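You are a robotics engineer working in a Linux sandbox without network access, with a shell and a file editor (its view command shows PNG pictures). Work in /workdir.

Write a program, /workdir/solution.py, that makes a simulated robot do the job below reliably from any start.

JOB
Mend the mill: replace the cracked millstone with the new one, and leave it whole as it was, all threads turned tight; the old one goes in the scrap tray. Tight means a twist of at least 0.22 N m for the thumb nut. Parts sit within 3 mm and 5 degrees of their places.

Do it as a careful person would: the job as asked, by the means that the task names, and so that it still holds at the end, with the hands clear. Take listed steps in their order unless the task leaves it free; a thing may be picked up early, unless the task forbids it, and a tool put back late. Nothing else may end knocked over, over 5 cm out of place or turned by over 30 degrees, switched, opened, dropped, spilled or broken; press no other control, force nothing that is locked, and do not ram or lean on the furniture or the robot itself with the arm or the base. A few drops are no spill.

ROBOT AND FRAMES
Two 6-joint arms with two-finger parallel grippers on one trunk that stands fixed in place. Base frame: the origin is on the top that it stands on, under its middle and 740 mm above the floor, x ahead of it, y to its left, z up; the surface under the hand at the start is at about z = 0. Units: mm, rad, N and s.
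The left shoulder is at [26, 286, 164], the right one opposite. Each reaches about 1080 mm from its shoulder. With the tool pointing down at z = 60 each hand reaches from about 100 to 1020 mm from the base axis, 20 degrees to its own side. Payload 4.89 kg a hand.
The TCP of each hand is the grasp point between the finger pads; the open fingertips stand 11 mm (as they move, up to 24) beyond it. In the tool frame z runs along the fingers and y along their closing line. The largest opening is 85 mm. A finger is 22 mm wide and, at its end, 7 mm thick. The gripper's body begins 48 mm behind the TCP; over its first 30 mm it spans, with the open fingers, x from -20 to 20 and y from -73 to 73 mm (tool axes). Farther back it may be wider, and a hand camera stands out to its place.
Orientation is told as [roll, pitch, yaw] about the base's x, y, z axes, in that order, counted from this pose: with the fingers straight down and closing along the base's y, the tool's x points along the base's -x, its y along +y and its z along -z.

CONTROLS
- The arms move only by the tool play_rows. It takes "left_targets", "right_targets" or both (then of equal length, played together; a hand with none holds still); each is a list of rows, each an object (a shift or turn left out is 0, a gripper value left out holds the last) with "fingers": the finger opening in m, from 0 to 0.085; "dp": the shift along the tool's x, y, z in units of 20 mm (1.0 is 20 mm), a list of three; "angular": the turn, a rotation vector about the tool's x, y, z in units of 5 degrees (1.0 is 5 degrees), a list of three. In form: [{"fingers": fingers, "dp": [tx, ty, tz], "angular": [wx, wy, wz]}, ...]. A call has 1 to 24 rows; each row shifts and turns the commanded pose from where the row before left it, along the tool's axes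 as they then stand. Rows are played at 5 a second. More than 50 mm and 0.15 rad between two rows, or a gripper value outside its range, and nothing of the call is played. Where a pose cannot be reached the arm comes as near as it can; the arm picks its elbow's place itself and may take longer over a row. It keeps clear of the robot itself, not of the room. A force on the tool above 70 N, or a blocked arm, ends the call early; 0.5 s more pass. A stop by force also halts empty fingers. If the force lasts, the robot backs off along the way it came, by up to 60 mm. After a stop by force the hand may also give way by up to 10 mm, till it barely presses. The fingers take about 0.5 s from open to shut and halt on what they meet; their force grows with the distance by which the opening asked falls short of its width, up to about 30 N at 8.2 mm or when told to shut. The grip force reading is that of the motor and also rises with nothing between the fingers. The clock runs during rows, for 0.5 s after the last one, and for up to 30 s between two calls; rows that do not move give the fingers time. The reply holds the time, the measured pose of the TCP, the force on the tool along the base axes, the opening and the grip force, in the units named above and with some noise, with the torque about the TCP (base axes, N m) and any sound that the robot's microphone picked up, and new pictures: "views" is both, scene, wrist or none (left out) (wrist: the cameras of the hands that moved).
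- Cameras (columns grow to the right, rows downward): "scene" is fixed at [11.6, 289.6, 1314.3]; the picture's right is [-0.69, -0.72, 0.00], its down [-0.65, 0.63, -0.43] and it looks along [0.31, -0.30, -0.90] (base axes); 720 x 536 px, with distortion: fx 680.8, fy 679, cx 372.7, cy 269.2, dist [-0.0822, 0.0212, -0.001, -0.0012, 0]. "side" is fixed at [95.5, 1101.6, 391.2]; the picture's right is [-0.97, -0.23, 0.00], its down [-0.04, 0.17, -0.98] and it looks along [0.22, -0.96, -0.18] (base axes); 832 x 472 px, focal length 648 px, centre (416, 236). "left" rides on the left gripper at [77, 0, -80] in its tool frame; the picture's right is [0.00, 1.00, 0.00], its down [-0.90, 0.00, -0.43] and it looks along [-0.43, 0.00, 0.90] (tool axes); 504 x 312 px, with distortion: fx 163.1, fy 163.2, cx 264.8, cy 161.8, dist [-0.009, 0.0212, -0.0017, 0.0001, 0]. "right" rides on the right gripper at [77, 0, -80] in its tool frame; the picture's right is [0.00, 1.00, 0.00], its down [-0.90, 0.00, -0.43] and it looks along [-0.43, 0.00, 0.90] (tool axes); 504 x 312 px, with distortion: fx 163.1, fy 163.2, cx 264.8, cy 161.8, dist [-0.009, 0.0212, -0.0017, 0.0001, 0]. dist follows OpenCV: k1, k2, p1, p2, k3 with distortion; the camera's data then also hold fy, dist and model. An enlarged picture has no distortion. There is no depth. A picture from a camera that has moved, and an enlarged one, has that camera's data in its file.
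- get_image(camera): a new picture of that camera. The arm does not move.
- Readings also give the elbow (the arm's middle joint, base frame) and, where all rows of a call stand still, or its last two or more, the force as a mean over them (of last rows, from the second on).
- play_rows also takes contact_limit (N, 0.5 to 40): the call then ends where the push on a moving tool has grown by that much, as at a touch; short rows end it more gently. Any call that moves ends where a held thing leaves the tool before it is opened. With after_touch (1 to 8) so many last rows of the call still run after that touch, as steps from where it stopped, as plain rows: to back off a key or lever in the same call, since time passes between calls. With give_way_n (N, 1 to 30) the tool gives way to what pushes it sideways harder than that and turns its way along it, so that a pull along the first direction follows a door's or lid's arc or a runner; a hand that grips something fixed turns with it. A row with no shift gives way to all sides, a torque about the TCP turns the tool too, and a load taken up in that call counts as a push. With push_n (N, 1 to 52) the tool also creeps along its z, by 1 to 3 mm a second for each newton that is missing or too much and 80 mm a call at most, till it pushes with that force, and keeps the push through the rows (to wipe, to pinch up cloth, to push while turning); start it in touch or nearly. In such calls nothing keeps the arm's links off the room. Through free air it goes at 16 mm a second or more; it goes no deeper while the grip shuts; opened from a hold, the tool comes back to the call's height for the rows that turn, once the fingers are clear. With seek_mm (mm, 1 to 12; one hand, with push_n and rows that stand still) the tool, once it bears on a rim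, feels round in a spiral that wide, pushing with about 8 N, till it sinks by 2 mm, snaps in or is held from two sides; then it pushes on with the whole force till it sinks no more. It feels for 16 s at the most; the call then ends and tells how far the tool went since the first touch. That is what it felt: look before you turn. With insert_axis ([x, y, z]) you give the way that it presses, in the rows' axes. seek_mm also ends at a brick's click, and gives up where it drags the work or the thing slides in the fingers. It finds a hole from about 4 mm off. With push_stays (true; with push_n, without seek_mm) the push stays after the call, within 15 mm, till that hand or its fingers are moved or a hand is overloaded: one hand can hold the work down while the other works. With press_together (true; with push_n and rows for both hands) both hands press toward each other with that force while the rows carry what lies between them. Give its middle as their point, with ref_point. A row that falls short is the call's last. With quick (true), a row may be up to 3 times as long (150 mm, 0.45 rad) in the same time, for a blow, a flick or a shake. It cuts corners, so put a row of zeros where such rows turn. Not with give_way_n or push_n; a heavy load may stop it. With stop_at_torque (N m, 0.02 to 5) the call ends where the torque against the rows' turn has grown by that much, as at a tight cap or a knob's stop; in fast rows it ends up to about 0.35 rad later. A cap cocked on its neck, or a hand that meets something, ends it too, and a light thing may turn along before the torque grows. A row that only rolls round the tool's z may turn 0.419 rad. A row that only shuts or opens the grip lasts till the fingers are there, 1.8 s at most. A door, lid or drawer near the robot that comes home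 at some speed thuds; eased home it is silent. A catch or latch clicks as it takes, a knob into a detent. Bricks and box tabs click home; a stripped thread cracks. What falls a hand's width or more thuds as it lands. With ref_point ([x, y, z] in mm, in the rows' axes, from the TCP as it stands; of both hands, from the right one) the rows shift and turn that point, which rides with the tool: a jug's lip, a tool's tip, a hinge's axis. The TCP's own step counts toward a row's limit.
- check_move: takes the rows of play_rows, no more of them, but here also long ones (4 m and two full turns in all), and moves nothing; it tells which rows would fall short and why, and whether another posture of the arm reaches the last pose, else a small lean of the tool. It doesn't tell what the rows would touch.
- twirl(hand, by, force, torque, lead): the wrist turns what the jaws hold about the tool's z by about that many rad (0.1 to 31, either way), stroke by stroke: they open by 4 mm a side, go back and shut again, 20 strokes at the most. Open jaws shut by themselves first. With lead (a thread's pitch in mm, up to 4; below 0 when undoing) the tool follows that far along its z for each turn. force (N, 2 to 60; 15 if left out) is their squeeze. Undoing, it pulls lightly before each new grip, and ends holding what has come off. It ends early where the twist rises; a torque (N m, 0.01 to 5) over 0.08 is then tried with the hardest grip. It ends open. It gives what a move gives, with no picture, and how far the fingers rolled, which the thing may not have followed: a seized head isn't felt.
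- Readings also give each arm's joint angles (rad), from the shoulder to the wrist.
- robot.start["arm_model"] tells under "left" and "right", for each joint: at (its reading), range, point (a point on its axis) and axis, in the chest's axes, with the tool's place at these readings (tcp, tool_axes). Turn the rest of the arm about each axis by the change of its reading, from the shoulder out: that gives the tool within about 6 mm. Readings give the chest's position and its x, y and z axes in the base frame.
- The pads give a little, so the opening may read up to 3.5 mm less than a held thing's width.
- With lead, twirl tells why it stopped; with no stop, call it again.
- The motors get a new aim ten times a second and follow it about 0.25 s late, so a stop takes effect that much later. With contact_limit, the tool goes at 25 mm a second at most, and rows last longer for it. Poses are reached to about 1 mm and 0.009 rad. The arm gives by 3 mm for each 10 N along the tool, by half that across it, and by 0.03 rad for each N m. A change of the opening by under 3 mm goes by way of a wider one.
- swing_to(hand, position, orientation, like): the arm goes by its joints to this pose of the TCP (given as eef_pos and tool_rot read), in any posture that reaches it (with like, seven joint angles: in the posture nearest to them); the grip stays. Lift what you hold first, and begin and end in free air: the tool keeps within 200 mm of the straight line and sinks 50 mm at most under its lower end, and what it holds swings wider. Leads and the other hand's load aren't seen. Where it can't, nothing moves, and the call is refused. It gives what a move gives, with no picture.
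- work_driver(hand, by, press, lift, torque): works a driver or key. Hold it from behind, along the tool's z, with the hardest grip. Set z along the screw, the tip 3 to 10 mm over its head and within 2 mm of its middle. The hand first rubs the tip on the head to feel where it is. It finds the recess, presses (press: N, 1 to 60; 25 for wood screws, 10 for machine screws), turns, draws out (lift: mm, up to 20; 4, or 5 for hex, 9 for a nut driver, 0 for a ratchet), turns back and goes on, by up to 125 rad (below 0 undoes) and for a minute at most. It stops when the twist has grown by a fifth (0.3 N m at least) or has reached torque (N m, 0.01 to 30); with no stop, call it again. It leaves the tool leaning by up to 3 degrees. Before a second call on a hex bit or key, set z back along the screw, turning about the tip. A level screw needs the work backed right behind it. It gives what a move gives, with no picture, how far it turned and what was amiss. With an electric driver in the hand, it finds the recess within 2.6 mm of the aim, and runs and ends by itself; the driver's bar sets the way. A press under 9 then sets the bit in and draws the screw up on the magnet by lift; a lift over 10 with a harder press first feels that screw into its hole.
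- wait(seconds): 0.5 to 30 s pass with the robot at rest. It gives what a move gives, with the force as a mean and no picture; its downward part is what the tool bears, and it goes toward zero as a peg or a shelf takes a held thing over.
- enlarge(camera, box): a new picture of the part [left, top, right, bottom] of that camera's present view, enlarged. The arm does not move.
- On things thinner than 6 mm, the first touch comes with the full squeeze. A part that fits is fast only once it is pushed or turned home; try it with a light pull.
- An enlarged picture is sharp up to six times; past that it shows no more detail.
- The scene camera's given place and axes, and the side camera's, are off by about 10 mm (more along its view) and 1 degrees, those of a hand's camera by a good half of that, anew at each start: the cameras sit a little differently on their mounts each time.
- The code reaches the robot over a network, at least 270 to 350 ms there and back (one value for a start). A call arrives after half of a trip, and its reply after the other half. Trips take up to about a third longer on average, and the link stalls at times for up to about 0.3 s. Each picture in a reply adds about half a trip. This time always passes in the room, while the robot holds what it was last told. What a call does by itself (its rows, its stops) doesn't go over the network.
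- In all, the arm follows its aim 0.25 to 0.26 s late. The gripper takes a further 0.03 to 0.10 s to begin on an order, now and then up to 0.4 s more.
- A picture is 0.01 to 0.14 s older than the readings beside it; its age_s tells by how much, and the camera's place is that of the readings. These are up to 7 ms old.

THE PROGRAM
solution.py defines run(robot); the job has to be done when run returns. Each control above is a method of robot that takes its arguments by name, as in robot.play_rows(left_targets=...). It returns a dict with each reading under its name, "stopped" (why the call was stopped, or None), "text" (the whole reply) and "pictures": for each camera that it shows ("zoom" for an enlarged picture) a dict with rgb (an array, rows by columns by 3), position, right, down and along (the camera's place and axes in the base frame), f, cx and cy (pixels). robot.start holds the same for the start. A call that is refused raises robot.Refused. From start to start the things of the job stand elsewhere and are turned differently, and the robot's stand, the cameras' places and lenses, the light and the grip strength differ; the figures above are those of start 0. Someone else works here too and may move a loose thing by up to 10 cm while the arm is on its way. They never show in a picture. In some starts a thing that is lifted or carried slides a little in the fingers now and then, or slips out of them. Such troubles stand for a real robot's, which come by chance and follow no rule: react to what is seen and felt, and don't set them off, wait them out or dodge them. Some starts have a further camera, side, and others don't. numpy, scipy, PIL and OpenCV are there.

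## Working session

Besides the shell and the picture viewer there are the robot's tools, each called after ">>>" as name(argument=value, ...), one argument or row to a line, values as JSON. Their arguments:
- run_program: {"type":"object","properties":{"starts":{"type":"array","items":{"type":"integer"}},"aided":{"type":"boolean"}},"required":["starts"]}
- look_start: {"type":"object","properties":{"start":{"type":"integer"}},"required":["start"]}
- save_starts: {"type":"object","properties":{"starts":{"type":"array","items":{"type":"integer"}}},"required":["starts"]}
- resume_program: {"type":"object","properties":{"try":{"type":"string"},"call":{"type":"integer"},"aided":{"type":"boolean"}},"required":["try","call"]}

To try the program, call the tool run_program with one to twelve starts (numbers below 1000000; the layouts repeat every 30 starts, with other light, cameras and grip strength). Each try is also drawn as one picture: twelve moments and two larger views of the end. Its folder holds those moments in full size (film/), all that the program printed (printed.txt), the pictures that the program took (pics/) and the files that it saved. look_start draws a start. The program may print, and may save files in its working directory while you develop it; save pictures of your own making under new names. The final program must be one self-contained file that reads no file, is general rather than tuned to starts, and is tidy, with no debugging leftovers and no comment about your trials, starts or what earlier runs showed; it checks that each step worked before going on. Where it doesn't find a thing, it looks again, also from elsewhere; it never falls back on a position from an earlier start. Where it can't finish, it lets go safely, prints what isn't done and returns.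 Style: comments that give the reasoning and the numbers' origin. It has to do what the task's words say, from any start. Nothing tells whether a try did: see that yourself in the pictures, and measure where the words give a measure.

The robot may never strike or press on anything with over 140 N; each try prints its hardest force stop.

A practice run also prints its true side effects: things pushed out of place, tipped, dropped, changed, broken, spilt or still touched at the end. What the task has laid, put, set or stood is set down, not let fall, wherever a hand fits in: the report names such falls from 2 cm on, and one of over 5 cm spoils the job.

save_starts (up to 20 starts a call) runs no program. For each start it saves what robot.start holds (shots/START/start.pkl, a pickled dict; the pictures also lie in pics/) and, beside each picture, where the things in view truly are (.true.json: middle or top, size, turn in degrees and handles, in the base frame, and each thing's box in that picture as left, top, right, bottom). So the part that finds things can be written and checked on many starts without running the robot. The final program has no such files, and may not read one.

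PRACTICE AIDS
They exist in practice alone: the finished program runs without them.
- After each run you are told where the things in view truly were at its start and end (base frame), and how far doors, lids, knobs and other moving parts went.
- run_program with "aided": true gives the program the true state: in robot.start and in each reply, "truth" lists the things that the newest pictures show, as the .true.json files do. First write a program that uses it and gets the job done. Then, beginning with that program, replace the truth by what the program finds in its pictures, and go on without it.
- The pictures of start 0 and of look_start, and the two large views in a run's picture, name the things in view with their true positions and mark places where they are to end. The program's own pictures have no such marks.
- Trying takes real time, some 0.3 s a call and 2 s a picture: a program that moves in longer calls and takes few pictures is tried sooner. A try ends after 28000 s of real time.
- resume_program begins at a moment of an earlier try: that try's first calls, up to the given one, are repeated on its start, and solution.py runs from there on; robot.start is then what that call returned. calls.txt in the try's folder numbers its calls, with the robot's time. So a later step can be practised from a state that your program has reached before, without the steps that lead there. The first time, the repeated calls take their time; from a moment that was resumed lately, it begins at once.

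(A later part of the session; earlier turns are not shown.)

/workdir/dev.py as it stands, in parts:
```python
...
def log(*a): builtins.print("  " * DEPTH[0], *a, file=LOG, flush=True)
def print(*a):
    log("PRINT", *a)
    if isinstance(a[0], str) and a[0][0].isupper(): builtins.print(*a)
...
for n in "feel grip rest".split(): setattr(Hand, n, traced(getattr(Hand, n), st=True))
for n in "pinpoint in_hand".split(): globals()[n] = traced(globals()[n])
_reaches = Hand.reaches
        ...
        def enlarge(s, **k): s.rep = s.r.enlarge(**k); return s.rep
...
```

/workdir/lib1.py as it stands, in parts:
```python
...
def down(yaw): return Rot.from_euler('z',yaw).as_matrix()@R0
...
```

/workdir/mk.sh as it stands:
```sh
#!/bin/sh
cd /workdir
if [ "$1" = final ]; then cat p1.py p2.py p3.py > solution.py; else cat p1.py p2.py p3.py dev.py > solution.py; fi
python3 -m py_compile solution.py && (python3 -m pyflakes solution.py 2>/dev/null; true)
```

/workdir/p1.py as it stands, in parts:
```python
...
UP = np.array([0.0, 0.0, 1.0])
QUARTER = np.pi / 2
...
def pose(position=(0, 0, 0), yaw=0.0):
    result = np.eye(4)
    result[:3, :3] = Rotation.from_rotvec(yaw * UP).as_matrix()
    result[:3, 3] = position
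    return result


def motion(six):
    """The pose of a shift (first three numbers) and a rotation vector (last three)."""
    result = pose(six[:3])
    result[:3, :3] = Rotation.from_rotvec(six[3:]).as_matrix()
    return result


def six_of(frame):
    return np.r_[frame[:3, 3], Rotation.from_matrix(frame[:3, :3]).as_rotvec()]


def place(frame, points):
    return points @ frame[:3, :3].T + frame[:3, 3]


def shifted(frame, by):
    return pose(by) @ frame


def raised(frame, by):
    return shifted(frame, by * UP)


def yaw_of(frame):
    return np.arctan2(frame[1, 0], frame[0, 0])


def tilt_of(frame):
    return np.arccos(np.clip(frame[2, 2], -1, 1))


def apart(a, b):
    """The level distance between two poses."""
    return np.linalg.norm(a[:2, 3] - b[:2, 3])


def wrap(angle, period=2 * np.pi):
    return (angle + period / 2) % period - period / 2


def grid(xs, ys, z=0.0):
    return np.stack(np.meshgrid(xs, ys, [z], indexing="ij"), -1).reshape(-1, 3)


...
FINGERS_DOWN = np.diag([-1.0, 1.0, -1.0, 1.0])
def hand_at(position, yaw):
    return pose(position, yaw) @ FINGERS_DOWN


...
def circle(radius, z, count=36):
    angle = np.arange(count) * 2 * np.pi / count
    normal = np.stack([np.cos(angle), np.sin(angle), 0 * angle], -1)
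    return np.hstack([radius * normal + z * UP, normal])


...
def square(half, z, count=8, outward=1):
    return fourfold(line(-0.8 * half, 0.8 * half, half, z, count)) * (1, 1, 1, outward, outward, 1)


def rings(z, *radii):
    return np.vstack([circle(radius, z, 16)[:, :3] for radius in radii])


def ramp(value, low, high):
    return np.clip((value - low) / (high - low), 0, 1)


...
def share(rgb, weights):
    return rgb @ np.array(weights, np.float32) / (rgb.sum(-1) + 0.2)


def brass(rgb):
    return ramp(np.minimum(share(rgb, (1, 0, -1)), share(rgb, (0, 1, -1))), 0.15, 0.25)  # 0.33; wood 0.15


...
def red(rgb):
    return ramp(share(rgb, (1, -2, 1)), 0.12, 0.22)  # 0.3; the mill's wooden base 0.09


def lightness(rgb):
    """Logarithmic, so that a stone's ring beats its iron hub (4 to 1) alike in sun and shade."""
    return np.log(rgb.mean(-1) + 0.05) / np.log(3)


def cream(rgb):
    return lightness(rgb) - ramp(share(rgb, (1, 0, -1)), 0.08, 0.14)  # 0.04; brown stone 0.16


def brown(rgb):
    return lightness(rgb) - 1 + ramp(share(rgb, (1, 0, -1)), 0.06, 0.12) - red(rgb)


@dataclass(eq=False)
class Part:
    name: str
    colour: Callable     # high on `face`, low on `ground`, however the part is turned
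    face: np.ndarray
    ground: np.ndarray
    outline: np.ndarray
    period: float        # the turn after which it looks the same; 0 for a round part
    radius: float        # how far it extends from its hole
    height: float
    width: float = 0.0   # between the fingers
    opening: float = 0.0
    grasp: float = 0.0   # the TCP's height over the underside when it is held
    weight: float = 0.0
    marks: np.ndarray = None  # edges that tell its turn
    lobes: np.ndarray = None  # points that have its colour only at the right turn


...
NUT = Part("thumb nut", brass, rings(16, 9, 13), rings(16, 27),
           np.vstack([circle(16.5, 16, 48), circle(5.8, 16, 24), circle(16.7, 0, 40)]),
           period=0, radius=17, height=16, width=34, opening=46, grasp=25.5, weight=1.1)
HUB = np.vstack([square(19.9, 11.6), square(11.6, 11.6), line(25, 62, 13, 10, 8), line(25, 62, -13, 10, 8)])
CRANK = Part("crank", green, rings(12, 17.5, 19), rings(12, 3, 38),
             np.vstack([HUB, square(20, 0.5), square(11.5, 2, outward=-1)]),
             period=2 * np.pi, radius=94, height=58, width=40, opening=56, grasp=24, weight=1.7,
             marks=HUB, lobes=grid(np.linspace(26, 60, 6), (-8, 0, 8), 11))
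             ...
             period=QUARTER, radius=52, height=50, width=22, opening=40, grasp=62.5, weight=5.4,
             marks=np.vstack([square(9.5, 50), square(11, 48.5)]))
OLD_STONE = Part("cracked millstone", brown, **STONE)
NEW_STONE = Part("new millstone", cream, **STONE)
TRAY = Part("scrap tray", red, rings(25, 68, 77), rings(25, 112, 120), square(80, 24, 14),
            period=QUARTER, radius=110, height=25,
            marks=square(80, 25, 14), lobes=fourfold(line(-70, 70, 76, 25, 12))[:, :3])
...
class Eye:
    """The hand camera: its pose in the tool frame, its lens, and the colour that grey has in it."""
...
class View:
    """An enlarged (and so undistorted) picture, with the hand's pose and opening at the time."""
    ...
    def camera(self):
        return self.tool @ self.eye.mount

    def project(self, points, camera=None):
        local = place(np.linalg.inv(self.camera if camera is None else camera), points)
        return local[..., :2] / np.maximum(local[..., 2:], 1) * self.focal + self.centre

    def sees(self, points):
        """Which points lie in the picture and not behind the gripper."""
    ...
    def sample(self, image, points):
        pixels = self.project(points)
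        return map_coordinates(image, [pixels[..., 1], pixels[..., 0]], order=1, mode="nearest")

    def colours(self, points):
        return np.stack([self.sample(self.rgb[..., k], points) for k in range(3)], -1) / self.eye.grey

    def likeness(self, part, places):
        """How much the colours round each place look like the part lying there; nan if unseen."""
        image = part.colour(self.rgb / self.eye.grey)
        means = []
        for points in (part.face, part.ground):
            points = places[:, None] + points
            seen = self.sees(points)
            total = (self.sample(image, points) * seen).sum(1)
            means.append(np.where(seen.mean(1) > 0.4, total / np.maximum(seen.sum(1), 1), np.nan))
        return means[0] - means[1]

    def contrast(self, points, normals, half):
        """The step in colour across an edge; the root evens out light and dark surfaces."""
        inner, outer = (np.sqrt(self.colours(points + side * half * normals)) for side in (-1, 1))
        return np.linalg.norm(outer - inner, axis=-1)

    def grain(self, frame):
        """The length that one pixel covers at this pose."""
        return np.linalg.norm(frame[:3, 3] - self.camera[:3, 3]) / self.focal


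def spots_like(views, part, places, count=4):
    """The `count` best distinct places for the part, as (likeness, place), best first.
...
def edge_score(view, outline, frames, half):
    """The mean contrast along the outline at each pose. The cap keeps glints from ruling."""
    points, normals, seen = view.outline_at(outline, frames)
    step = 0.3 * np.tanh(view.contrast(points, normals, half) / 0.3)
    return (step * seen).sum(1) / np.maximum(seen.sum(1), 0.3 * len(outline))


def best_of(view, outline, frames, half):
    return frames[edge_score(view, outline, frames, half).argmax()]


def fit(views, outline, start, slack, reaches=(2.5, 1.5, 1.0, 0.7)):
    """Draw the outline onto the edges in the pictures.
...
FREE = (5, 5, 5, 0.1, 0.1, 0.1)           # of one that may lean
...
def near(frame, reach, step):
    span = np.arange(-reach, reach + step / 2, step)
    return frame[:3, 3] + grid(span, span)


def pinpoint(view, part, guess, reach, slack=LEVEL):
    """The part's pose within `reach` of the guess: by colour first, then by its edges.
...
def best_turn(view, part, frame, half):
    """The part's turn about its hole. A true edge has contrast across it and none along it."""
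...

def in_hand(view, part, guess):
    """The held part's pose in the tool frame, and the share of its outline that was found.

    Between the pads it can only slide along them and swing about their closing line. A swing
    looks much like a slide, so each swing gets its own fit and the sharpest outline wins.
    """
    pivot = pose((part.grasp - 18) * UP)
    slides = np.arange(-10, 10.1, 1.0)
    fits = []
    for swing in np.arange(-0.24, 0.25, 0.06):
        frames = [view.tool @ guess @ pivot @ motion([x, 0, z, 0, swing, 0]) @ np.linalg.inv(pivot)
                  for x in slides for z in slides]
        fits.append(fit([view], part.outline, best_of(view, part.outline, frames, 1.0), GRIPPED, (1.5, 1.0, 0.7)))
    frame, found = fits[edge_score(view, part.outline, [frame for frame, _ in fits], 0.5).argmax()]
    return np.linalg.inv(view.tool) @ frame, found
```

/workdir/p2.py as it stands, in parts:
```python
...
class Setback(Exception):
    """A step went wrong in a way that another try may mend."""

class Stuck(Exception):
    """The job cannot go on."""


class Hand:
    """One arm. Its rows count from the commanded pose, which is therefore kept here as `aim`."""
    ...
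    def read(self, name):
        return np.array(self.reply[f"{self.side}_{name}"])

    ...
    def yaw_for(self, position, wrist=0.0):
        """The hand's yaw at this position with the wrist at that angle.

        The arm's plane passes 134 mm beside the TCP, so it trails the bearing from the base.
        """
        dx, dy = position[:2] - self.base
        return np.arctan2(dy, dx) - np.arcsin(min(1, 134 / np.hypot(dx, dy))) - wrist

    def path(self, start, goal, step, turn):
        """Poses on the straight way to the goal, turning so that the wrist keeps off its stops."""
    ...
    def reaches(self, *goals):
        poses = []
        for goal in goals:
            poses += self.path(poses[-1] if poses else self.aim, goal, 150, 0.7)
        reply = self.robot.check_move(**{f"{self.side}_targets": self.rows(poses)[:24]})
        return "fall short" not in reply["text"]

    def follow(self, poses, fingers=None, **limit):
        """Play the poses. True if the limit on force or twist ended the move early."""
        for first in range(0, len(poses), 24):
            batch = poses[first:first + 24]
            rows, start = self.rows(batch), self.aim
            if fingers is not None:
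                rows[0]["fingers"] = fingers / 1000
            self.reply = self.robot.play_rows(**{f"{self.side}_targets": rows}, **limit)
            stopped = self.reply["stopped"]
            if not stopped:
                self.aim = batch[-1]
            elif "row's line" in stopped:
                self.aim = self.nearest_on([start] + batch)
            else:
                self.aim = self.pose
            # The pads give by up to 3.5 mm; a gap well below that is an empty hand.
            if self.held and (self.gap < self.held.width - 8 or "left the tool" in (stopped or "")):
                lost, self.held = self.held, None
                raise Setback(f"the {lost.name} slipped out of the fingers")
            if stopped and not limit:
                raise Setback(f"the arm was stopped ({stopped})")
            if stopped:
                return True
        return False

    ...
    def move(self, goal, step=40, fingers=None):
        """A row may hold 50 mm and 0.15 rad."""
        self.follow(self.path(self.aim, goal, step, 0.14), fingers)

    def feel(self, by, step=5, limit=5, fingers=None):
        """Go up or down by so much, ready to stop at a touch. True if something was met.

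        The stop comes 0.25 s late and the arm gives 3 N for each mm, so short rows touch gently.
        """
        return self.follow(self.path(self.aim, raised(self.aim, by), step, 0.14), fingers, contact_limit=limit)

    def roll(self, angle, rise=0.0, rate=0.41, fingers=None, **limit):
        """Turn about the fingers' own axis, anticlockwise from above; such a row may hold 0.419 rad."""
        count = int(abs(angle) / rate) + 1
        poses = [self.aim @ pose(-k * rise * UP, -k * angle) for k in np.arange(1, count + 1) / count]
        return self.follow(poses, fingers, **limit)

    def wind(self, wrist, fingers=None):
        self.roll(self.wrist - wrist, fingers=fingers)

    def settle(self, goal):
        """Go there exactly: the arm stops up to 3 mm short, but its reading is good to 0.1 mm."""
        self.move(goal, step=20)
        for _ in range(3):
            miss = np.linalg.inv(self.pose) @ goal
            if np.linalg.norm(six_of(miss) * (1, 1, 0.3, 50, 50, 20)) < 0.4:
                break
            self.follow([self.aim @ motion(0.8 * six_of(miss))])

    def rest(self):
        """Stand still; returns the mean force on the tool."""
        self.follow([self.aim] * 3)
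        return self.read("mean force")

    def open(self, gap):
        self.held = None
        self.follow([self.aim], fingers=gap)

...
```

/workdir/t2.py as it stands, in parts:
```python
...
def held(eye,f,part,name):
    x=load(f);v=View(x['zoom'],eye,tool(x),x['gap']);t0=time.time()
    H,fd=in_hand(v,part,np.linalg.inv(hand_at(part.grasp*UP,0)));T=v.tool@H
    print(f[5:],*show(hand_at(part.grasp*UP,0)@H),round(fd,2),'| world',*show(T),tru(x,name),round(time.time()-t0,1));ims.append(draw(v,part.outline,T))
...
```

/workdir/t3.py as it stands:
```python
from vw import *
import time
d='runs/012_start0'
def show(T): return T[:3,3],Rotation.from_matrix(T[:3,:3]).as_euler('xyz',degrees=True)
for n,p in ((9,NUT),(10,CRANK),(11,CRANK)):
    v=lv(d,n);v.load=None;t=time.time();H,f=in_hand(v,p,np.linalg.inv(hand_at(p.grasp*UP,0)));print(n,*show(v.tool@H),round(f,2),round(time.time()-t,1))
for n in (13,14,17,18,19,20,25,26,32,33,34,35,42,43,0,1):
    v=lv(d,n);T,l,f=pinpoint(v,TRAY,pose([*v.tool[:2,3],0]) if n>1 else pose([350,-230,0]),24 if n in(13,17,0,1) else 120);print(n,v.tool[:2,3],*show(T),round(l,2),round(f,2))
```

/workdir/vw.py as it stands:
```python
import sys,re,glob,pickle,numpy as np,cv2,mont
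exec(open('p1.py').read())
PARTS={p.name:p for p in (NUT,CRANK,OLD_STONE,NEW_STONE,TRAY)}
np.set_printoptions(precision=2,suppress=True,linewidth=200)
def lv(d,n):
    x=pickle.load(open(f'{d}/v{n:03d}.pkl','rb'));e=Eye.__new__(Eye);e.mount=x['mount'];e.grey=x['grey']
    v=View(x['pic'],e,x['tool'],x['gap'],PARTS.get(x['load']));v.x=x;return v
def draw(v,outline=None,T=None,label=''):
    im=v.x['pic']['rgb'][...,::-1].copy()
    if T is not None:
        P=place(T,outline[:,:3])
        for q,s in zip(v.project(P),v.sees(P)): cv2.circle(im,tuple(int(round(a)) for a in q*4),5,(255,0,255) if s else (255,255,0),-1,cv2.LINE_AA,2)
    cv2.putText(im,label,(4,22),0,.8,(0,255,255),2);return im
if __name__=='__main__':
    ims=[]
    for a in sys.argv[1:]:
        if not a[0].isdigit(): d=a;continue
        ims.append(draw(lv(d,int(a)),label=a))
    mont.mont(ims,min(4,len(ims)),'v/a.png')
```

```bash
cd /workdir; cut -c1-170 runs/014_start0/log.txt
```

```text
start q -2.789 T [ 0.02 -0.01  0.01] F [1. 0. 0.] z 122.3 g 46.1 ['4.16 times; it has an f, cx and cy of its own']
grip q -2.789 T [-0.17 -0.16  0.  ] F [-1.  0.  1.] z 122.5 g 32.9 []
q q -1.290 T [0.01 0.01 0.03] F [4. 3. 1.] z 122.2 g 32.9 []
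lim 0.10 True q 1.400 T [-0.03 -0.07 -0.07] F [1. 1. 0.] z 121.6 g 32.9 [': the torque grew by the amount asked; the co']
   rest q 1.395 T [-0.07 -0.16 -0.03] F [ 1.  0. -0.] z 121.6 g 32.9 []
   undo .2 q 1.194 T [-0.09 -0.04 -0.01] F [-0.  1.  0.] z 121.6 g 32.9 []
   undo q -0.108 T [ 0.2   0.22 -0.01] F [ 2. -3.  2.] z 121.9 g 32.9 []
lim 0.20 True q 1.487 T [ 0.02 -0.13 -0.22] F [-0. -0. -0.] z 121.6 g 33.0 [': the torque grew by the amount asked; the co']
   rest q 1.484 T [ 0.18 -0.28 -0.13] F [-1.  1.  1.] z 121.6 g 33.0 []
   undo .2 q 1.276 T [ 0.11  0.04 -0.06] F [ 0. -5.  0.] z 121.7 g 33.0 []
   undo q -0.030 T [ 0.02  0.11 -0.04] F [ 4.  1. -0.] z 121.9 g 33.0 []
lim 0.30 True q 1.574 T [ 0.01 -0.01 -0.31] F [-2.  1.  1.] z 121.6 g 32.9 [': the torque grew by the amount asked; the co']
   rest q 1.567 T [-0.21  0.28 -0.08] F [ 0. -0.  1.] z 121.5 g 32.9 []
   undo .2 q 1.365 T [-0.06  0.   -0.06] F [ 2.  2. -0.] z 121.5 g 32.9 []
   undo q 0.059 T [ 0.2   0.15 -0.05] F [-0. -7.  2.] z 121.9 g 32.9 []
lim 0.40 True q 1.651 T [-0.23  0.22 -0.34] F [ 2. -0.  0.] z 121.6 g 32.7 [': the torque grew by the amount asked; the co']
   rest q 1.644 T [-0.3   0.29 -0.18] F [ 2. -1.  0.] z 121.6 g 32.7 []
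   undo .2 q 1.440 T [-0.01 -0.05 -0.19] F [2. 1. 0.] z 121.6 g 32.7 []
   undo q 0.129 T [-0.04 -0.11 -0.06] F [ 2. -3.  1.] z 121.9 g 32.7 []
lim 0.40 True q 1.637 T [-0.08 -0.06 -0.33] F [-3. -0.  2.] z 121.5 g 32.8 [': the torque grew by the amount asked; the co']
   rest q 1.630 T [ 0.15 -0.29 -0.22] F [ 0.  3. -0.] z 121.4 g 32.8 []
   undo .2 q 1.429 T [-0.03  0.07 -0.16] F [ 1.  2. -0.] z 121.4 g 32.8 []
   undo q 0.131 T [-0.14 -0.13 -0.02] F [-0. -2.  1.] z 121.7 g 32.8 []
lim 0.50 True q 1.669 T [ 0.11 -0.23 -0.22] F [1. 0. 0.] z 121.4 g 32.9 [': the torque grew by the amount asked; the co']
   rest q 1.663 T [ 0.09 -0.04 -0.23] F [3. 2. 1.] z 121.3 g 32.9 []
   undo .2 q 1.464 T [-0.06  0.12 -0.21] F [ 3. -2.  0.] z 121.3 g 32.9 []
   undo q 0.161 T [-0.23 -0.1  -0.02] F [2. 3. 1.] z 121.6 g 32.9 []
lim 0.65 False q 2.944 T [-0.18 -0.15  0.27] F [ 0. -1.  1.] z 121.5 g 33.9 []
   rest q 2.948 T [-0.08 -0.19  0.25] F [ 0. -0.  0.] z 121.4 g 33.9 []
   undo .2 q 2.761 T [-0.02  0.03 -0.02] F [-2. -1.  0.] z 121.6 g 33.3 []
   undo q 1.456 T [-0.02 -0.03 -0.01] F [-3.  2.  1.] z 121.9 g 33.0 []
lim 0.80 False q 2.941 T [-0.01  0.02  0.28] F [-0. -0. -1.] z 121.4 g 34.3 []
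   rest q 2.946 T [ 0.21  0.19 -0.01] F [ 0.  0. -0.] z 121.4 g 34.3 []
   undo .2 q 2.754 T [ 0.03  0.01 -0.06] F [ 1. -0. -1.] z 121.4 g 33.3 []
   undo q 1.449 T [ 0.05  0.1  -0.04] F [2. 3. 0.] z 121.6 g 32.9 []
lim 1.00 False q 2.943 T [ 0.05 -0.01  0.32] F [-3.  3. -0.] z 121.6 g 33.8 []
   rest q 2.948 T [-0.16 -0.15  0.14] F [-3.  3. -1.] z 121.6 g 33.8 []
   undo .2 q 2.751 T [-0.05 -0.01 -0.07] F [-1. -1.  3.] z 121.5 g 33.4 []
   undo q 1.450 T [-0.11 -0.08  0.  ] F [-0. -0.  3.] z 121.7 g 32.5 []
```

```bash
cd /workdir; python3 - <<'E'
s=open('p1.py').read()
def rep(a,b,c=1):
    global s
    assert a in s,a
    s=s.replace(a,b)
a=s.index('def lightness');b=s.index('@dataclass')
s=s[:a]+'''def cream(rgb):
    return 1 - ramp(share(rgb, (1, 0, -1)), 0.08, 0.14)  # 0.04; the brown stone 0.16


def brown(rgb):
    return ramp(share(rgb, (1, 0, -1)), 0.07, 0.13) * (1 - red(rgb)) * (1 - brass(rgb))


def lightness(rgb):
    """Logarithmic, so that a stone's ring beats its iron hub (4 to 1) alike in sun and shade."""
    return np.log(rgb.mean(-1) + 0.05) / np.log(3)


'''+s[b:]
rep('''    colour: Callable     # high on `face`, low on `ground`, however the part is turned
    face: np.ndarray
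    ground: np.ndarray
''','''    colour: Callable
    face: np.ndarray     # points that show the part, however it is turned
    ground: np.ndarray   # points that show its hole or what lies round it
''')
rep('''    marks: np.ndarray = None''','''    shade: Callable = None    # what sets face off from ground, if not its colour
    marks: np.ndarray = None''')
rep("             marks=np.vstack([square(9.5, 50), square(11, 48.5)]))","             shade=lightness, marks=np.vstack([square(9.5, 50), square(11, 48.5)]))")
rep("rings(25, 112, 120), square(80, 24, 14),","rings(25, 112, 120),\n            np.vstack([square(77.7, 25, 14), square(80.3, 23, 14)]),")
a=s.index('    def likeness');b=s.index('    def contrast')
s=s[:a]+'''    def likeness(self, part, places):
        """How much the colours round each place look like the part lying there; nan if unseen."""
        def mean(test, points):
            points = places[:, None] + points
            seen = self.sees(points)
            total = (self.sample(test(self.rgb / self.eye.grey), points) * seen).sum(1)
            return np.where(seen.mean(1) > 0.4, total / np.maximum(seen.sum(1), 1), np.nan)

        face = mean(part.colour, part.face)
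        if part.shade:
            return face * (mean(part.shade, part.face) - mean(part.shade, part.ground))
        return face - mean(part.colour, part.ground)

'''+s[b:]
rep('''def in_hand(view, part, guess):''','''def leaning(views, part, guess):
    """The pose of a part that may lean or lie on something, from two close views.

    Each view gives a ray to the middle of its face; round their meeting point every lean is tried.
    Returns the pose and the share of its outline that was found.
    """
    top = part.face[0, 2] * UP
    system, sums = np.zeros((3, 3)), np.zeros(3)
    for view in views:
        _, middle = spots_like([view], part, near(guess, 36, 1.5), 1)[0]
        lens = view.camera[:3, 3]
        ray = (middle + top - lens) / np.linalg.norm(middle + top - lens)
        across = np.eye(3) - np.outer(ray, ray)
        system, sums = system + across, sums + across @ lens
    level = pose(np.linalg.solve(system, sums) - top)
    if part.period:
        level = best_turn(views[0], part, level, 2.0)

    def score(frames, half):
        return sum(edge_score(view, part.outline, frames, half) for view in views)

    span = np.arange(-6, 6.1, 3)
    shifts = np.vstack([grid(span, span, z) for z in span])
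    starts = []
    for tilt in np.arange(0, 1.6 if part is NUT else 0.9, 0.195):
        for side in np.linspace(0, 2 * np.pi, int(20 * np.sin(tilt)) + 1, endpoint=False):
            lean = motion([0, 0, 0, tilt * np.cos(side), tilt * np.sin(side), 0])
            frames = [shifted(level @ pose(top) @ lean @ pose(-top), shift) for shift in shifts]
            scores = score(frames, 2.0)
            starts.append((scores.max(), frames[scores.argmax()]))
    fits = []
    for _, frame in sorted(starts, key=lambda start: -start[0])[:8]:
        frame, _ = fit(views, part.outline, frame, FREE, (4, 3, 2, 1.5))
        if part.period:
            frame = best_turn(views[0], part, frame, 1.0)
        fits.append(fit(views, part.outline, frame, FREE))
    return fits[score([frame for frame, _ in fits], 0.6).argmax()]


def in_hand(view, part, guess):''')
open('p1.py','w').write(s)

s=open('p2.py').read()
rep('''class Stuck(Exception):''','''class Slip(Setback):
    def __init__(self, part):
        super().__init__(f"the {part.name} slipped out of the fingers")
        self.part = part


class Stuck(Exception):''')
rep('''                raise Setback(f"the {lost.name} slipped out of the fingers")''','''                raise Slip(lost)''')
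a=s.index('    def settle');b=s.index('    def rest')
s=s[:a]+'''    def settle(self, goal, within=0.8):
        """Go there exactly: the arm stops up to 3 mm short, but its reading is good to 0.1 mm."""
        self.move(goal, step=20)
        for _ in range(3):
            miss = six_of(np.linalg.inv(self.pose) @ goal)
            if np.linalg.norm(miss * (1, 1, 0.3, 50, 50, 20)) < within:
                break
            self.follow([self.aim @ motion(0.8 * miss)])

'''+s[b:]
rep('''    def wind(self, wrist, fingers=None):
        self.roll(self.wrist - wrist, fingers=fingers)

''','')
rep("rate=0.41, fingers=None, **limit","rate=0.41, **limit")
rep("return self.follow(poses, fingers, **limit)","return self.follow(poses, **limit)")
rep('''    def feel(self, by, step=5, limit=5, fingers=None):
        """Go up or down by so much, ready''','''    def feel(self, by, step=5, limit=5, along=UP):
        """Go up or down by so much, ready''')
rep("self.path(self.aim, raised(self.aim, by), step, 0.14), fingers, contact_limit=limit)","self.path(self.aim, shifted(self.aim, by * along), step, 0.14), contact_limit=limit)")
open('p2.py','w').write(s)
E
cat > p3.py <<'E'


# ---------------------------------------------------------------- the job

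# Heights of the undersides in the whole mill, measured over the table.
SEAT = {OLD_STONE: 46, NEW_STONE: 46, CRANK: 84, NUT: 96}
SAG = motion([0, 0, 2.5, 0, 0.14, 0])  # without the nut the crank hangs by 8 degrees
HANDLE = np.array([80.0, 0, 58])       # the top of the crank's handle
SPINDLE_TIP = 112
THREAD_TOP = 104                       # where the loose nut rests on the thread
LEAD = 1.25 / (2 * np.pi)              # the thread's rise per rad: 8 mm in six turns and a half
TRAY_FLOOR = 4
WRIST_END = 2.8                        # the joint's stop is at 3.05 rad
STROKE = 2 * WRIST_END
TIGHT = 0.28                           # the 0.22 N m asked for, plus twice the reading's noise

LOW = 68       # a carried part's underside clears the tallest loose thing, the crank, by 10 mm
TRAVEL = 190   # TCP height at which the empty hand clears the mill and the other kit
HOVER = 105    # TCP height over a part's underside for a close look
# Poses for a wide look, high over the leaflets (265 mm). The first two show the whole table.
LOOKOUTS = [hand_at((230, -150, 400), 0), hand_at((230, 100, 400), 0), hand_at((200, 0, 380), QUARTER),
            hand_at((380, -300, 400), -0.8), hand_at((380, 200, 400), 0.8)]
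TABLE = (np.arange(0, 560, 5.0), np.arange(-600, 440, 5.0))


def table_grey(views):
    """The commonest colour in front of the robot is the table's."""
    cells = grid(np.arange(60, 400, 5.0), np.arange(-300, 300, 5.0))
    rgb = np.vstack([view.colours(cells[view.sees(cells)]) * view.eye.grey for view in views]) + 1
    hue = rgb / rgb.sum(1, keepdims=True)
    alike = np.ones(len(rgb), bool)
    for _ in range(3):
        distance = np.linalg.norm(hue - np.median(hue[alike], 0), axis=1)
        alike = distance < np.median(distance)
    return np.median(rgb[alike], 0)


class Job:
    def __init__(self, robot):
        self.robot = robot
        self.hand = Hand(robot, "right")
        self.eye = Eye(robot.start["pictures"]["right"], self.hand.pose)
        self.seen = {}       # the last known pose of each part
        self.fallen = set()  # parts that have slipped, and may lie anyhow
        self.survey = []     # the latest wide views
        self.blocked = []    # places where the table turned out not to be free
        self.mill = None     # on the spindle's axis at table height, x along the crank
        self.grip = None     # the held part's pose in the tool frame
        self.nut_bias = 0.0  # by how much the camera reads the nut too high
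        self.tries = 0       # setbacks in the present step

    def seat(self, part):
        return raised(self.mill, SEAT[part])

    def on_spindle(self, frame):
        return apart(frame, self.mill) < 6

    # ------------------------------------------------------------ looking

    def view(self, points):
        tool = self.hand.pose
        box = self.eye.box(tool, points) or [0, 0, *map(int, self.eye.size)]
        picture = self.robot.enlarge(camera="right", box=box)["pictures"]["zoom"]
        return View(picture, self.eye, tool, self.hand.gap, self.hand.held)

    def look_at(self, frame, radius, height):
        return self.view(np.vstack([frame[:3, 3] + circle(radius, z)[:, :3] for z in (0, height)]))

    def look_closely(self, part, frame):
        return self.look_at(frame, 65 if part is CRANK else part.radius + 18, part.face[0, 2])

    def look_out(self, lookouts):
        self.survey = []
        for lookout in lookouts:
            if self.go_to([lookout]) is not None:
                self.survey.append(self.view(grid(*(axis[::8] for axis in TABLE))))

    def sightings(self, part, z=0):
        """Likely poses of the part: first by the latest wide views, then by fresh ones."""
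        for lookouts in (None, LOOKOUTS[:2], LOOKOUTS[2:]):
            if lookouts:
                self.look_out(lookouts)
            for likeness, spot in spots_like(self.survey, part, grid(*TABLE, z), 3):
                if likeness > 0.3:
                    yield pose(spot)

    def guesses(self, part):
        """Where to look for the part: where it was, then round about that, then anywhere."""
        last = self.seen[part]
        if part not in self.fallen:
            yield last
        # Someone may have moved it by 100 mm, and what falls may roll. Two views tell its height.
        views = []
        for side in (-70, 70):
            position = (min(max(last[0, 3], 220), 400), last[1, 3] + side, 260)
            if self.go_to([hand_at(position, yaw) for yaw in (0, 0.8, -0.8)]) is not None:
                views.append(self.look_at(pose((*last[:2, 3], 0)), 170 + part.radius / 2, 100))
        if views:
            heights = np.arange(0, 115, 8) if part in self.fallen and len(views) > 1 else [0]
            places = np.vstack([near(pose((*last[:2, 3], z)), 150, 5) for z in heights])
            for likeness, spot in spots_like(views, part, places, 2):
                if likeness > 0.25:
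                    yield pose(spot)
        yield from self.sightings(part)

    def hover(self, part, frame, turn=0.0):
        """Bring the camera close over the part, with the fingers clear of the mill."""
        frame = pose(frame[:3, 3], yaw_of(frame))
        tools = self.tools_over(part, frame, 0) + self.tools_over(NUT, pose(frame[:3, 3]), 0)
        height = max(frame[2, 3] + HOVER, self.skyline(frame[:3, 3], 75) + 25)
        if self.hand.held:
            height = max(height, LOW + self.hand.held.grasp)
        tools = [raised(tool, height - frame[2, 3]) @ pose(yaw=turn) for tool in tools]
        return self.go_to(tools) is not None

    def examine(self, part, guess):
        """The part's exact pose near the guess, or None. It counts once two looks agree on it."""
        for _ in range(5):
            if not self.hover(part, guess):
                return None
            view = self.look_closely(part, guess)
            frame, likeness, found = pinpoint(view, part, guess, 24)
            if likeness < 0.35:
                return None
            if apart(frame, guess) > 4:
                guess = frame
            elif found > 0.6 and part not in self.fallen:
                return frame
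            elif part is TRAY or not (self.hover(part, guess, QUARTER) or self.hover(part, guess, -QUARTER)):
                return None
            else:
                frame, found = leaning([view, self.look_closely(part, guess)], part, guess)
                return frame if found > 0.5 else None
        return None

    def locate(self, part):
        for guess in self.guesses(part):
            frame = self.examine(part, guess)
            if frame is not None:
                self.seen[part] = frame
                return frame
        raise Stuck(f"the {part.name} is nowhere to be seen")

    def check_grip(self):
        """See how the held part sits between the fingers; it may have slid."""
        part = self.hand.held
        view = self.look_at(self.hand.pose @ self.grip, min(part.radius, 46) + 16, part.face[0, 2])
        view.load = None
        grip, found = in_hand(view, part, self.grip)
        if found > 0.55:
            self.grip = grip

    def nut_height(self, expected):
        """The height of the nut on the spindle, seen slantwise from between the open fingers."""
        guess = raised(self.mill, expected)
        view = self.look_at(guess, 26, NUT.height)
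        frame = best_of(view, NUT.outline, [raised(guess, z) for z in np.arange(-9, 9, 0.4)], 0.5)
        frame, found = fit([view], NUT.outline, frame, (0.02, 0.02, 3, 0.001, 0.001, 0.001), (1.0, 0.7))
        if found < 0.4:
            self.fallen.add(NUT)
            raise Setback("the thumb nut is not square on the spindle")
        self.seen[NUT] = raised(self.mill, frame[2, 3] - self.nut_bias)
        return self.seen[NUT][2, 3]

    # ------------------------------------------------------------ carrying

    def skyline(self, position, radius):
        """The height of the tallest thing on the mill within this distance of the position."""
        if self.mill is None:
            return 0
        tall = [(raised(self.mill, SPINDLE_TIP)[:3, 3], 55)]
        if self.hand.held is not CRANK:
            tall.append((place(self.seen[CRANK], HANDLE) + 6 * UP, 16))
        for part in (NUT, OLD_STONE, NEW_STONE):
            if part in self.seen and part is not self.hand.held:
                tall.append((self.seen[part][:3, 3] + part.height * UP, part.radius))
        return max([top[2] for top, size in tall if np.linalg.norm((top - position)[:2]) < size + radius] + [0])

    def way_to(self, goal):
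        """Up, across and down. A load stays as low as it safely can, in case it slips."""
        hand, start = self.hand, self.hand.aim
        if apart(start, goal) < 30 and abs(wrap(yaw_of(goal) - yaw_of(start))) < 0.3:
            return hand.path(start, goal, 30, 0.14)
        across = [start] + hand.path(start, goal, 22 if hand.held else 45, 0.14)
        needs = []
        for tool in across:
            if hand.held:
                load = tool @ self.grip
                floor = max(LOW, self.skyline(load[:3, 3], max(hand.held.radius, 40) + 12) + 10)
                needs.append(floor + tool[2, 3] - load[2, 3] + hand.held.radius * np.sin(tilt_of(load)))
            else:
                needs.append(max(TRAVEL, self.skyline(tool[:3, 3], 100) + 35))
        for k, tool in enumerate(across):  # climb to each need at a slope of 1.5
            need = max(need - 1.5 * apart(tool, other) for need, other in zip(needs, across))
            across[k] = raised(tool, max(0, need - tool[2, 3]))
        way = []
        for a, b in zip([start] + across, across + [goal]):
            if np.abs(a - b).max() > 1e-3:
                way += hand.path(a, b, 45 if apart(a, b) > 1 or not hand.held else 25, 0.145)
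        return way

    def go_to(self, tools, then=0):
        """Go to the first of these tool poses that is in reach, with room to go `then` farther
        along the fingers. Returns that pose, or None."""
        hand = self.hand
        for tool in tools:
            way = self.way_to(tool)
            if hand.reaches(*way[3::4], tool, tool @ pose(then * UP)):
                hand.follow(way, None if hand.held else 85)
                return tool
        return None

    def tools_over(self, part, frame, height):
        """The tool poses over the part that suit its shape. Those with the camera toward the robot
        come first: that keeps the camera away from the leaflet behind the mill."""
        turns = np.arange(0, 2 * np.pi - 0.01, part.period or QUARTER / 2)
        turns = sorted(turns, key=lambda turn: abs(wrap(yaw_of(frame) + turn)))
        return [frame @ hand_at(height * UP, turn) for turn in turns]

    def close_in(self, part, grasp):
        """Slide the open fingers down beside the part from where they are."""
        hand = self.hand
        distance = np.linalg.norm(hand.aim[:3, 3] - grasp[:3, 3])
        hand.follow([hand.aim], part.opening)
        hand.feel(distance - 22, along=grasp[:3, 2]) or hand.settle(grasp @ pose(-22 * UP))
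        hand.feel(22, along=grasp[:3, 2])
        if np.linalg.norm(hand.pose[:3, 3] - grasp[:3, 3]) > 4:
            raise Setback(f"the fingers met something over the {part.name}")

    def pick(self, part, frame):
        hand = self.hand
        run_in = max(HOVER - part.grasp, self.skyline(frame[:3, 3], 45) + 25 - frame[2, 3] - part.grasp)
        tools = self.tools_over(part, frame, part.grasp + run_in)
        first = self.tries % len(tools)  # after a setback, from another side
        above = self.go_to(tools[first:] + tools[:first], then=run_in)
        if above is None:
            raise Stuck(f"the {part.name} is out of reach")
        self.close_in(part, above @ pose(run_in * UP))
        self.take(part)
        self.lift()

    def take(self, part):
        self.hand.grip(part)
        self.grip = np.linalg.inv(hand_at(part.grasp * UP, 0))

    def lift(self):
        """Off the spindle warily, since a part that leans may bind on it."""
        hand, load = self.hand, self.hand.pose @ self.grip
        if apart(load, self.mill) < 35 and load[2, 3] < SPINDLE_TIP:
            if hand.feel(SPINDLE_TIP + 8 - load[2, 3], limit=hand.held.weight + 12):
                raise Setback(f"the {hand.held.name} binds on the spindle")

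    def fetch(self, part):
        if not self.hand.held:
            self.pick(part, self.locate(part))

    def tool_for(self, frame):
        return frame @ np.linalg.inv(self.grip)

    def bring(self, frame, then):
        """Carry the held part to this pose, or one that is the same to its shape; returns that pose."""
        part = self.hand.held
        options = [self.tool_for(tool @ FINGERS_DOWN) for tool in self.tools_over(part, frame, 0)]
        reached = self.go_to(options, then)
        if reached is None:
            raise Setback(f"the place for the {part.name} is out of reach")
        return reached @ self.grip

    def height_over(self, frame):
        return (self.hand.pose @ self.grip)[2, 3] - frame[2, 3]

    def let_go(self, frame):
        part = self.hand.held
        self.seen[part] = frame
        self.fallen.discard(part)
        self.hand.open(part.opening)

    def set_down(self, frame):
        """Lower the held part until the surface at this pose bears it, then let go."""
        hand, part = self.hand, self.hand.held
        above = self.bring(raised(frame, LOW), LOW)
        self.check_grip()
        hand.move(self.tool_for(above))
        if not hand.feel(12 - LOW):
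            hand.settle(self.tool_for(raised(above, 9 - LOW)), within=1.5)
            hand.feel(-22, step=1.5, limit=part.weight / 2 + 3)
        if self.height_over(frame) > 8:
            self.blocked.append(frame[:3, 3])
            raise Setback(f"something is in the way of the {part.name}")
        self.let_go(raised(above, -LOW))

    def free_spot(self, part):
        """A clear patch of table near the mill, no farther from the robot than the mill is."""
        cells = grid(*TABLE)
        taken = np.ones(len(cells), bool)
        for view in self.survey:
            # The table is grey and not dark. What any view shows as table is table.
            rgb = view.colours(cells)
            taken &= ~(view.sees(cells) & (np.ptp(rgb, axis=1) < 0.25 * rgb.mean(1)) & (rgb.mean(1) > 0.45))
        taken |= cells[:, 0] > self.mill[0, 3] + 90
        # The mill's pan and the new stone pass for grey, and the hand needs room beside the handle.
        discs = [(self.mill[:3, 3], 105), (place(self.mill, HANDLE), 55)] + [(spot, 40) for spot in self.blocked]
        for other, frame in self.seen.items():
            if other is CRANK and other is not part:
                discs += [(place(frame, k * HANDLE), 35) for k in (0, 0.5, 1)]
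            elif other is not part:
                discs.append((frame[:3, 3], other.radius + 8))
        for middle, radius in discs:
            taken |= np.linalg.norm(cells[:, :2] - middle[:2], axis=1) < radius
        free = np.pad(~taken.reshape(len(TABLE[0]), -1), 2).astype(np.uint8)
        free = cv2.morphologyEx(free, cv2.MORPH_CLOSE, np.ones((3, 3)))  # the cracks between the planks
        clearance = 5 * cv2.distanceTransform(free, cv2.DIST_L2, 5)[2:-2, 2:-2]

        def room(points):
            return map_coordinates(clearance, (points[:, :2] - cells[0, :2]).T / 5, order=1)

        # Half the open hand's width round the gripped end; for the crank also room along its arm.
        needs = [(0, 45), (0.5, 25), (1, 25)] if part is CRANK else [(0, 45)]
        options = []
        for turn in (0, QUARTER, 2 * QUARTER, -QUARTER) if part is CRANK else (0,):
            yaw = yaw_of(self.mill) + turn
            spare = np.min([room(cells + place(pose(yaw=yaw), k * HANDLE)) - need for k, need in needs], axis=0)
            cost = np.linalg.norm(cells - self.mill[:3, 3], axis=1) - 8 * np.minimum(spare, 15) + 25 * abs(turn)
            cost[spare < -5] = np.inf
            for _ in range(4):
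                best = cost.argmin()
                options.append((cost[best], pose(cells[best], yaw)))
                cost[np.linalg.norm(cells - cells[best], axis=1) < 50] = np.inf
        for cost, frame in sorted(options, key=lambda option: option[0]):
            grasp = self.tools_over(part, frame, part.grasp)[0]
            if cost < np.inf and self.hand.reaches(raised(grasp, TRAVEL - part.grasp), grasp):
                return frame
        raise Stuck(f"there is no room on the table for the {part.name}")

    def slide_on(self, seat):
        """Lower the held part over the spindle until it rests at this pose, and let go."""
        hand, part = self.hand, self.hand.held
        drop = SPINDLE_TIP + 10 - seat[2, 3]
        above = self.bring(raised(seat, drop), drop)
        # The chamfers catch about 2 mm, so further tries go round the first at that distance.
        for offset in ((0, 0), (0, 0), (1.8, 0), (-1.8, 0), (0, 1.8), (0, -1.8)):
            self.check_grip()
            hand.settle(self.tool_for(above @ pose((*offset, 0))), within=0.5)
            for _ in range(4):
                if not hand.feel(-min(self.height_over(seat) + 10, 28), step=2):
                    hand.feel(-(self.height_over(seat) + 10), step=3, limit=6)
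                if self.height_over(seat) < 3:
                    return self.let_go(raised(above, -drop))
                # It bears on an edge: press, and give way to the side at the arm's 6.7 N a mm.
                hand.move(raised(hand.aim, -2))
                hand.move(shifted(hand.aim, hand.rest() * (1, 1, 0) / 6.7))
            hand.move(raised(hand.aim, -self.height_over(above)), step=8)
        raise Setback(f"the {part.name} does not go onto the spindle")

    # ------------------------------------------------------------ the thread

    def reach_for_nut(self, height, wrist):
        """Put the open fingers round the nut on the spindle, with the wrist wound to one end."""
        hand = self.hand
        grasp = hand_at((*self.mill[:2, 3], height + NUT.grasp), hand.yaw_for(self.mill[:3, 3], wrist))
        if apart(hand.aim, grasp) < 5 and abs(hand.aim[2, 3] - grasp[2, 3]) < 12:
            hand.open(NUT.opening)
            hand.roll(hand.wrist - wrist, grasp[2, 3] - hand.aim[2, 3])
            if apart(hand.pose, grasp) > 1.2 or tilt_of(hand.aim @ FINGERS_DOWN) > 0.01:
                hand.settle(grasp)
        else:
            self.go_to([raised(grasp, TRAVEL - grasp[2, 3])])
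            self.close_in(NUT, grasp)

    def unscrew(self):
        """Undo the nut stroke by stroke, rising with the thread, until a light pull lifts it."""
        hand, height = self.hand, min(self.seen[NUT][2, 3], THREAD_TOP)
        for _ in range(14):  # the thread takes seven strokes
            self.reach_for_nut(height, WRIST_END)
            if height == SEAT[NUT]:
                self.nut_bias += self.nut_height(height) - height
            self.take(NUT)
            rise = min(LEAD * STROKE, THREAD_TOP + 0.5 - height)
            hand.roll(STROKE, rise)
            height += rise
            self.seen[NUT] = raised(self.mill, height)
            if height > THREAD_TOP - 1:
                before = hand.aim
                if not hand.feel(16, step=1.5, limit=4):
                    return
                hand.move(before)
        raise Stuck("the thumb nut does not come off")

    def run_down(self):
        """Screw the nut down until it bears. The camera tells how many turns are left."""
        hand, height = self.hand, self.seen[NUT][2, 3]
        for _ in range(14):
            self.reach_for_nut(height, -WRIST_END)
            height = self.nut_height(height)
            self.take(NUT)
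            if height > THREAD_TOP - 1:  # some 3 N on it help the thread to start
                hand.move(raised(hand.aim, -1))
            # A stop comes late, so the last 1.5 rad (0.3 mm, the camera's error) go slowly.
            quick = np.clip((height - SEAT[NUT]) / LEAD - 1.5, 0, STROKE)
            borne = quick > 0 and hand.roll(-quick, -quick * LEAD, stop_at_torque=0.2)
            if not borne and quick < STROKE:
                borne = hand.roll(quick - STROKE, (quick - STROKE) * LEAD, rate=0.14, stop_at_torque=0.2)
            if borne and height - STROKE * LEAD < SEAT[NUT] + 0.6:
                return
            height = max(SEAT[NUT], height - STROKE * LEAD)
        raise Setback("the thumb nut does not run down its thread")

    def tighten(self):
        """Past the seat the twist grows by 1.15 N m a rad, and the pads slip near 0.55 N m. A stop
        by torque turns the wrist back a little, so the last move is a plain turn forward."""
        hand = self.hand
        for _ in range(5):
            if hand.wrist > WRIST_END - 0.8:
                self.reach_for_nut(SEAT[NUT], 0)
                self.take(NUT)
            hand.roll(-0.6, rate=0.07, stop_at_torque=0.4)
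            hand.roll(-0.15, rate=0.08)
            twist = hand.read("torque")[2]
            if twist > TIGHT:
                return self.let_go(self.seat(NUT))
        raise Setback(f"the thumb nut takes only {twist:.2f} N m")

    # ------------------------------------------------------------ the steps

    def find_mill(self):
        """Park the left arm, find the nut on the mill and learn from it how the camera sits."""
        left = Hand(self.robot, "left")
        left.move(raised(left.aim, 430 - left.aim[2, 3]))
        for bearing in np.linspace(0.2, 2.2, 5):  # round its own base, until it points away
            direction = np.array([np.cos(bearing), np.sin(bearing)])
            left.move(hand_at((*(left.base + 360 * direction), 430), bearing + 0.3), step=48)
        self.hand.move(raised(self.hand.aim, max(0, 400 - self.hand.aim[2, 3])))
        self.look_out(LOOKOUTS[:2])
        self.eye.grey = table_grey(self.survey)
        if not any(self.calibrate(guess) for guess in self.sightings(NUT, SEAT[NUT])):
            raise Stuck("the mill is nowhere to be seen")
        for part in (TRAY, NEW_STONE):
            guess = next(self.sightings(part), None)
            if guess is None:
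                raise Stuck(f"the {part.name} is nowhere to be seen")
            view = min(self.survey, key=lambda view: apart(view.tool, guess))
            self.seen[part] = pinpoint(view, part, guess, 15)[0]

    def calibrate(self, guess):
        """Look at the seated nut from all round. It stands still, so whatever it seems to move by
        is the camera's mounting error. False if there is no nut at the guess."""
        hand, views, pixels = self.hand, [], []
        # Four turns of the hand show the sideways errors; other heights and offsets the rest.
        for ahead, side, z, yaw in ((0, 0, 250, 0), (0, 60, 230, 0), (0, 0, TRAVEL, -QUARTER),
                                    (60, 0, 230, QUARTER), (0, 0, TRAVEL, QUARTER), (0, 0, TRAVEL, 2.6)):
            goal = pose((*guess[:2, 3], z), yaw) @ hand_at((ahead, side, 0), 0)
            if not hand.reaches(goal):
                continue
            hand.move(goal)
            view = self.look_at(guess, 45, NUT.height)
            frame, likeness, found = pinpoint(view, NUT, guess, 28, (5, 5, 5, 0.02, 0.02, 0.01))
            if likeness > 0.5 and found > 0.6:
                guess = guess if views else pose((*frame[:2, 3], guess[2, 3]))
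                views.append(view)
                pixels.append(view.project(place(frame, NUT.height * UP)))
            elif not views:
                return False
        if len(views) < 4:
            return False

        def residuals(unknown):
            top = np.r_[unknown[6:], SEAT[NUT] + NUT.height]
            misses = [(view.project(top, view.camera @ motion(unknown[:6])) - pixel) * view.grain(pose(top))
                      for view, pixel in zip(views, pixels)]
            # A view is good to 0.15 mm; the mount is stated to be off by some 6 mm and 0.01 rad.
            return np.r_[np.concatenate(misses) / 0.15, unknown[:3] / 6, unknown[3:6] / 0.01]

        answer = least_squares(residuals, np.r_[np.zeros(6), guess[:2, 3]], x_scale="jac")
        if np.std(answer.fun[:-6]) > 3:
            return False
        self.eye.mount = self.eye.mount @ motion(answer.x[:6])
        crank = best_turn(views[0], CRANK, pose((*answer.x[6:], SEAT[CRANK])), 1.0)
        uncovered = HUB[np.abs(HUB[:, :2]).max(1) > NUT.radius]
        crank, _ = fit(views, uncovered, crank, (0.3, 0.3, 0.3, 0.001, 0.001, 0.1))
        self.mill = pose((*answer.x[6:], 0), yaw_of(crank))
        self.seen.update({part: self.seat(part) for part in (NUT, CRANK, OLD_STONE)})
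        return True

    def take_off_nut(self):
        spot = self.free_spot(NUT)
        if not self.hand.held:
            frame = self.locate(NUT) if self.tries else self.seen[NUT]
            if self.on_spindle(frame):
                self.unscrew()
            else:
                self.pick(NUT, frame)
        self.set_down(spot)

    def take_off_crank(self):
        spot = self.free_spot(CRANK)
        if not self.tries:
            self.pick(CRANK, self.seat(CRANK) @ SAG)
        self.fetch(CRANK)
        self.set_down(spot)

    def scrap_old_stone(self):
        self.fetch(OLD_STONE)
        self.set_down(raised(self.locate(TRAY), TRAY_FLOOR))

    def fit_new_stone(self):
        self.fetch(NEW_STONE)
        self.slide_on(self.seat(NEW_STONE))

    def fit_crank(self):
        self.fetch(CRANK)
        self.slide_on(self.seat(CRANK))

    def fit_nut(self):
        if not self.hand.held:
            frame = self.locate(NUT)
            if not self.on_spindle(frame) or tilt_of(frame) > 0.1:
                self.pick(NUT, frame)
        if self.hand.held:
            self.slide_on(raised(self.mill, THREAD_TOP))
        self.run_down()
        self.tighten()

    def inspect(self):
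        if abs(self.nut_height(SEAT[NUT]) - SEAT[NUT]) > 1.2:
            raise Stuck("the thumb nut is not down on the crank")

    def recover(self, setback):
        """Get clear for the next try."""
        hand = self.hand
        if isinstance(setback, Slip):
            self.fallen.add(setback.part)
            self.seen[setback.part] = pose((*hand.pose[:2, 3], 0))
        if not hand.held:
            hand.move(raised(hand.aim, max(0, TRAVEL - hand.aim[2, 3])), step=25)


def run(robot):
    job = Job(robot)
    steps = [("find the mill", job.find_mill),
             ("take off the thumb nut", job.take_off_nut),
             ("take off the crank", job.take_off_crank),
             ("put the cracked millstone in the scrap tray", job.scrap_old_stone),
             ("fit the new millstone", job.fit_new_stone),
             ("fit the crank", job.fit_crank),
             ("screw the thumb nut tight", job.fit_nut),
             ("check the mill", job.inspect)]
    while steps:
        name, step = steps[0]
        try:
            for job.tries in range(6):
                try:
                    step()
                    break
                except Setback as setback:
                    print(f"Could not {name}: {setback}.")
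                    job.recover(setback)
            else:
                raise Stuck("six tries failed")
        except (Stuck, robot.Refused) as reason:
            print(f"Stopped: {reason}. Not done: {', '.join(name for name, _ in steps)}.")
            return
        steps.pop(0)
    job.hand.move(raised(job.hand.aim, 150), step=25)
    print("The mill is mended.")
E
sed -i 's/for n in "pinpoint in_hand".split()/for n in "pinpoint in_hand leaning".split()/' dev.py
cat >> dev.py <<'E'
_follow = Hand.follow
def follow(self, *a, **k):
    try: return _follow(self, *a, **k)
    finally:
        for l in self.reply["text"].split("\n"):
            if not l.startswith(("left", "right", "clock", "chest", "stopped in row", "stops so far", "truth")) and l.strip(): log("TEXT", l[:160])
Hand.follow = follow
_roll = Hand.roll
def roll(self, angle, *a, **k):
    r = _roll(self, angle, *a, **k)
    if r or abs(angle) < 1: log("roll %.2f" % angle, r, "q %.2f" % self.wrist, "Tz", self.read("torque")[2])
    return r
Hand.roll = roll
E
./mk.sh; python3 t3.py | cut -c1-90 | sed -n 4,12p
```

```text
13 [ 351.5 -231. ] [ 350.27 -217.93    0.03] [ 0.02 -0.01 84.83] 1.0 0.85
14 [ 351.5 -231. ] [ 350.3  -217.87    0.01] [ 0.01 -0.   84.76] 1.0 0.83
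17 [ 369.5 -197.7] [ 350.57 -218.37    0.  ] [-0.01 -0.   84.68] 1.0 0.91
18 [ 369.5 -197.7] [ 350.7  -217.92   -0.  ] [ 0.   -0.   84.67] 1.0 0.87
19 [ 389.8 -242.7] [ 349.98 -217.52    0.04] [ 0.01 -0.03 84.81] 1.0 0.8
20 [ 389.8 -242.7] [ 350.01 -217.49    0.03] [ 0.01 -0.01 84.77] 1.0 0.82
25 [ 380.8 -239.6] [ 350.6  -216.21   -0.01] [  0.01   0.   174.73] 0.99 0.69
26 [ 380.8 -239.6] [ 350.68 -216.28   -0.01] [  0.    0.  174.7] 0.99 0.71
32 [ 327.5 -210.7] [ 349.22 -218.12    0.  ] [ 0.    0.   84.68] 0.76 0.69
```

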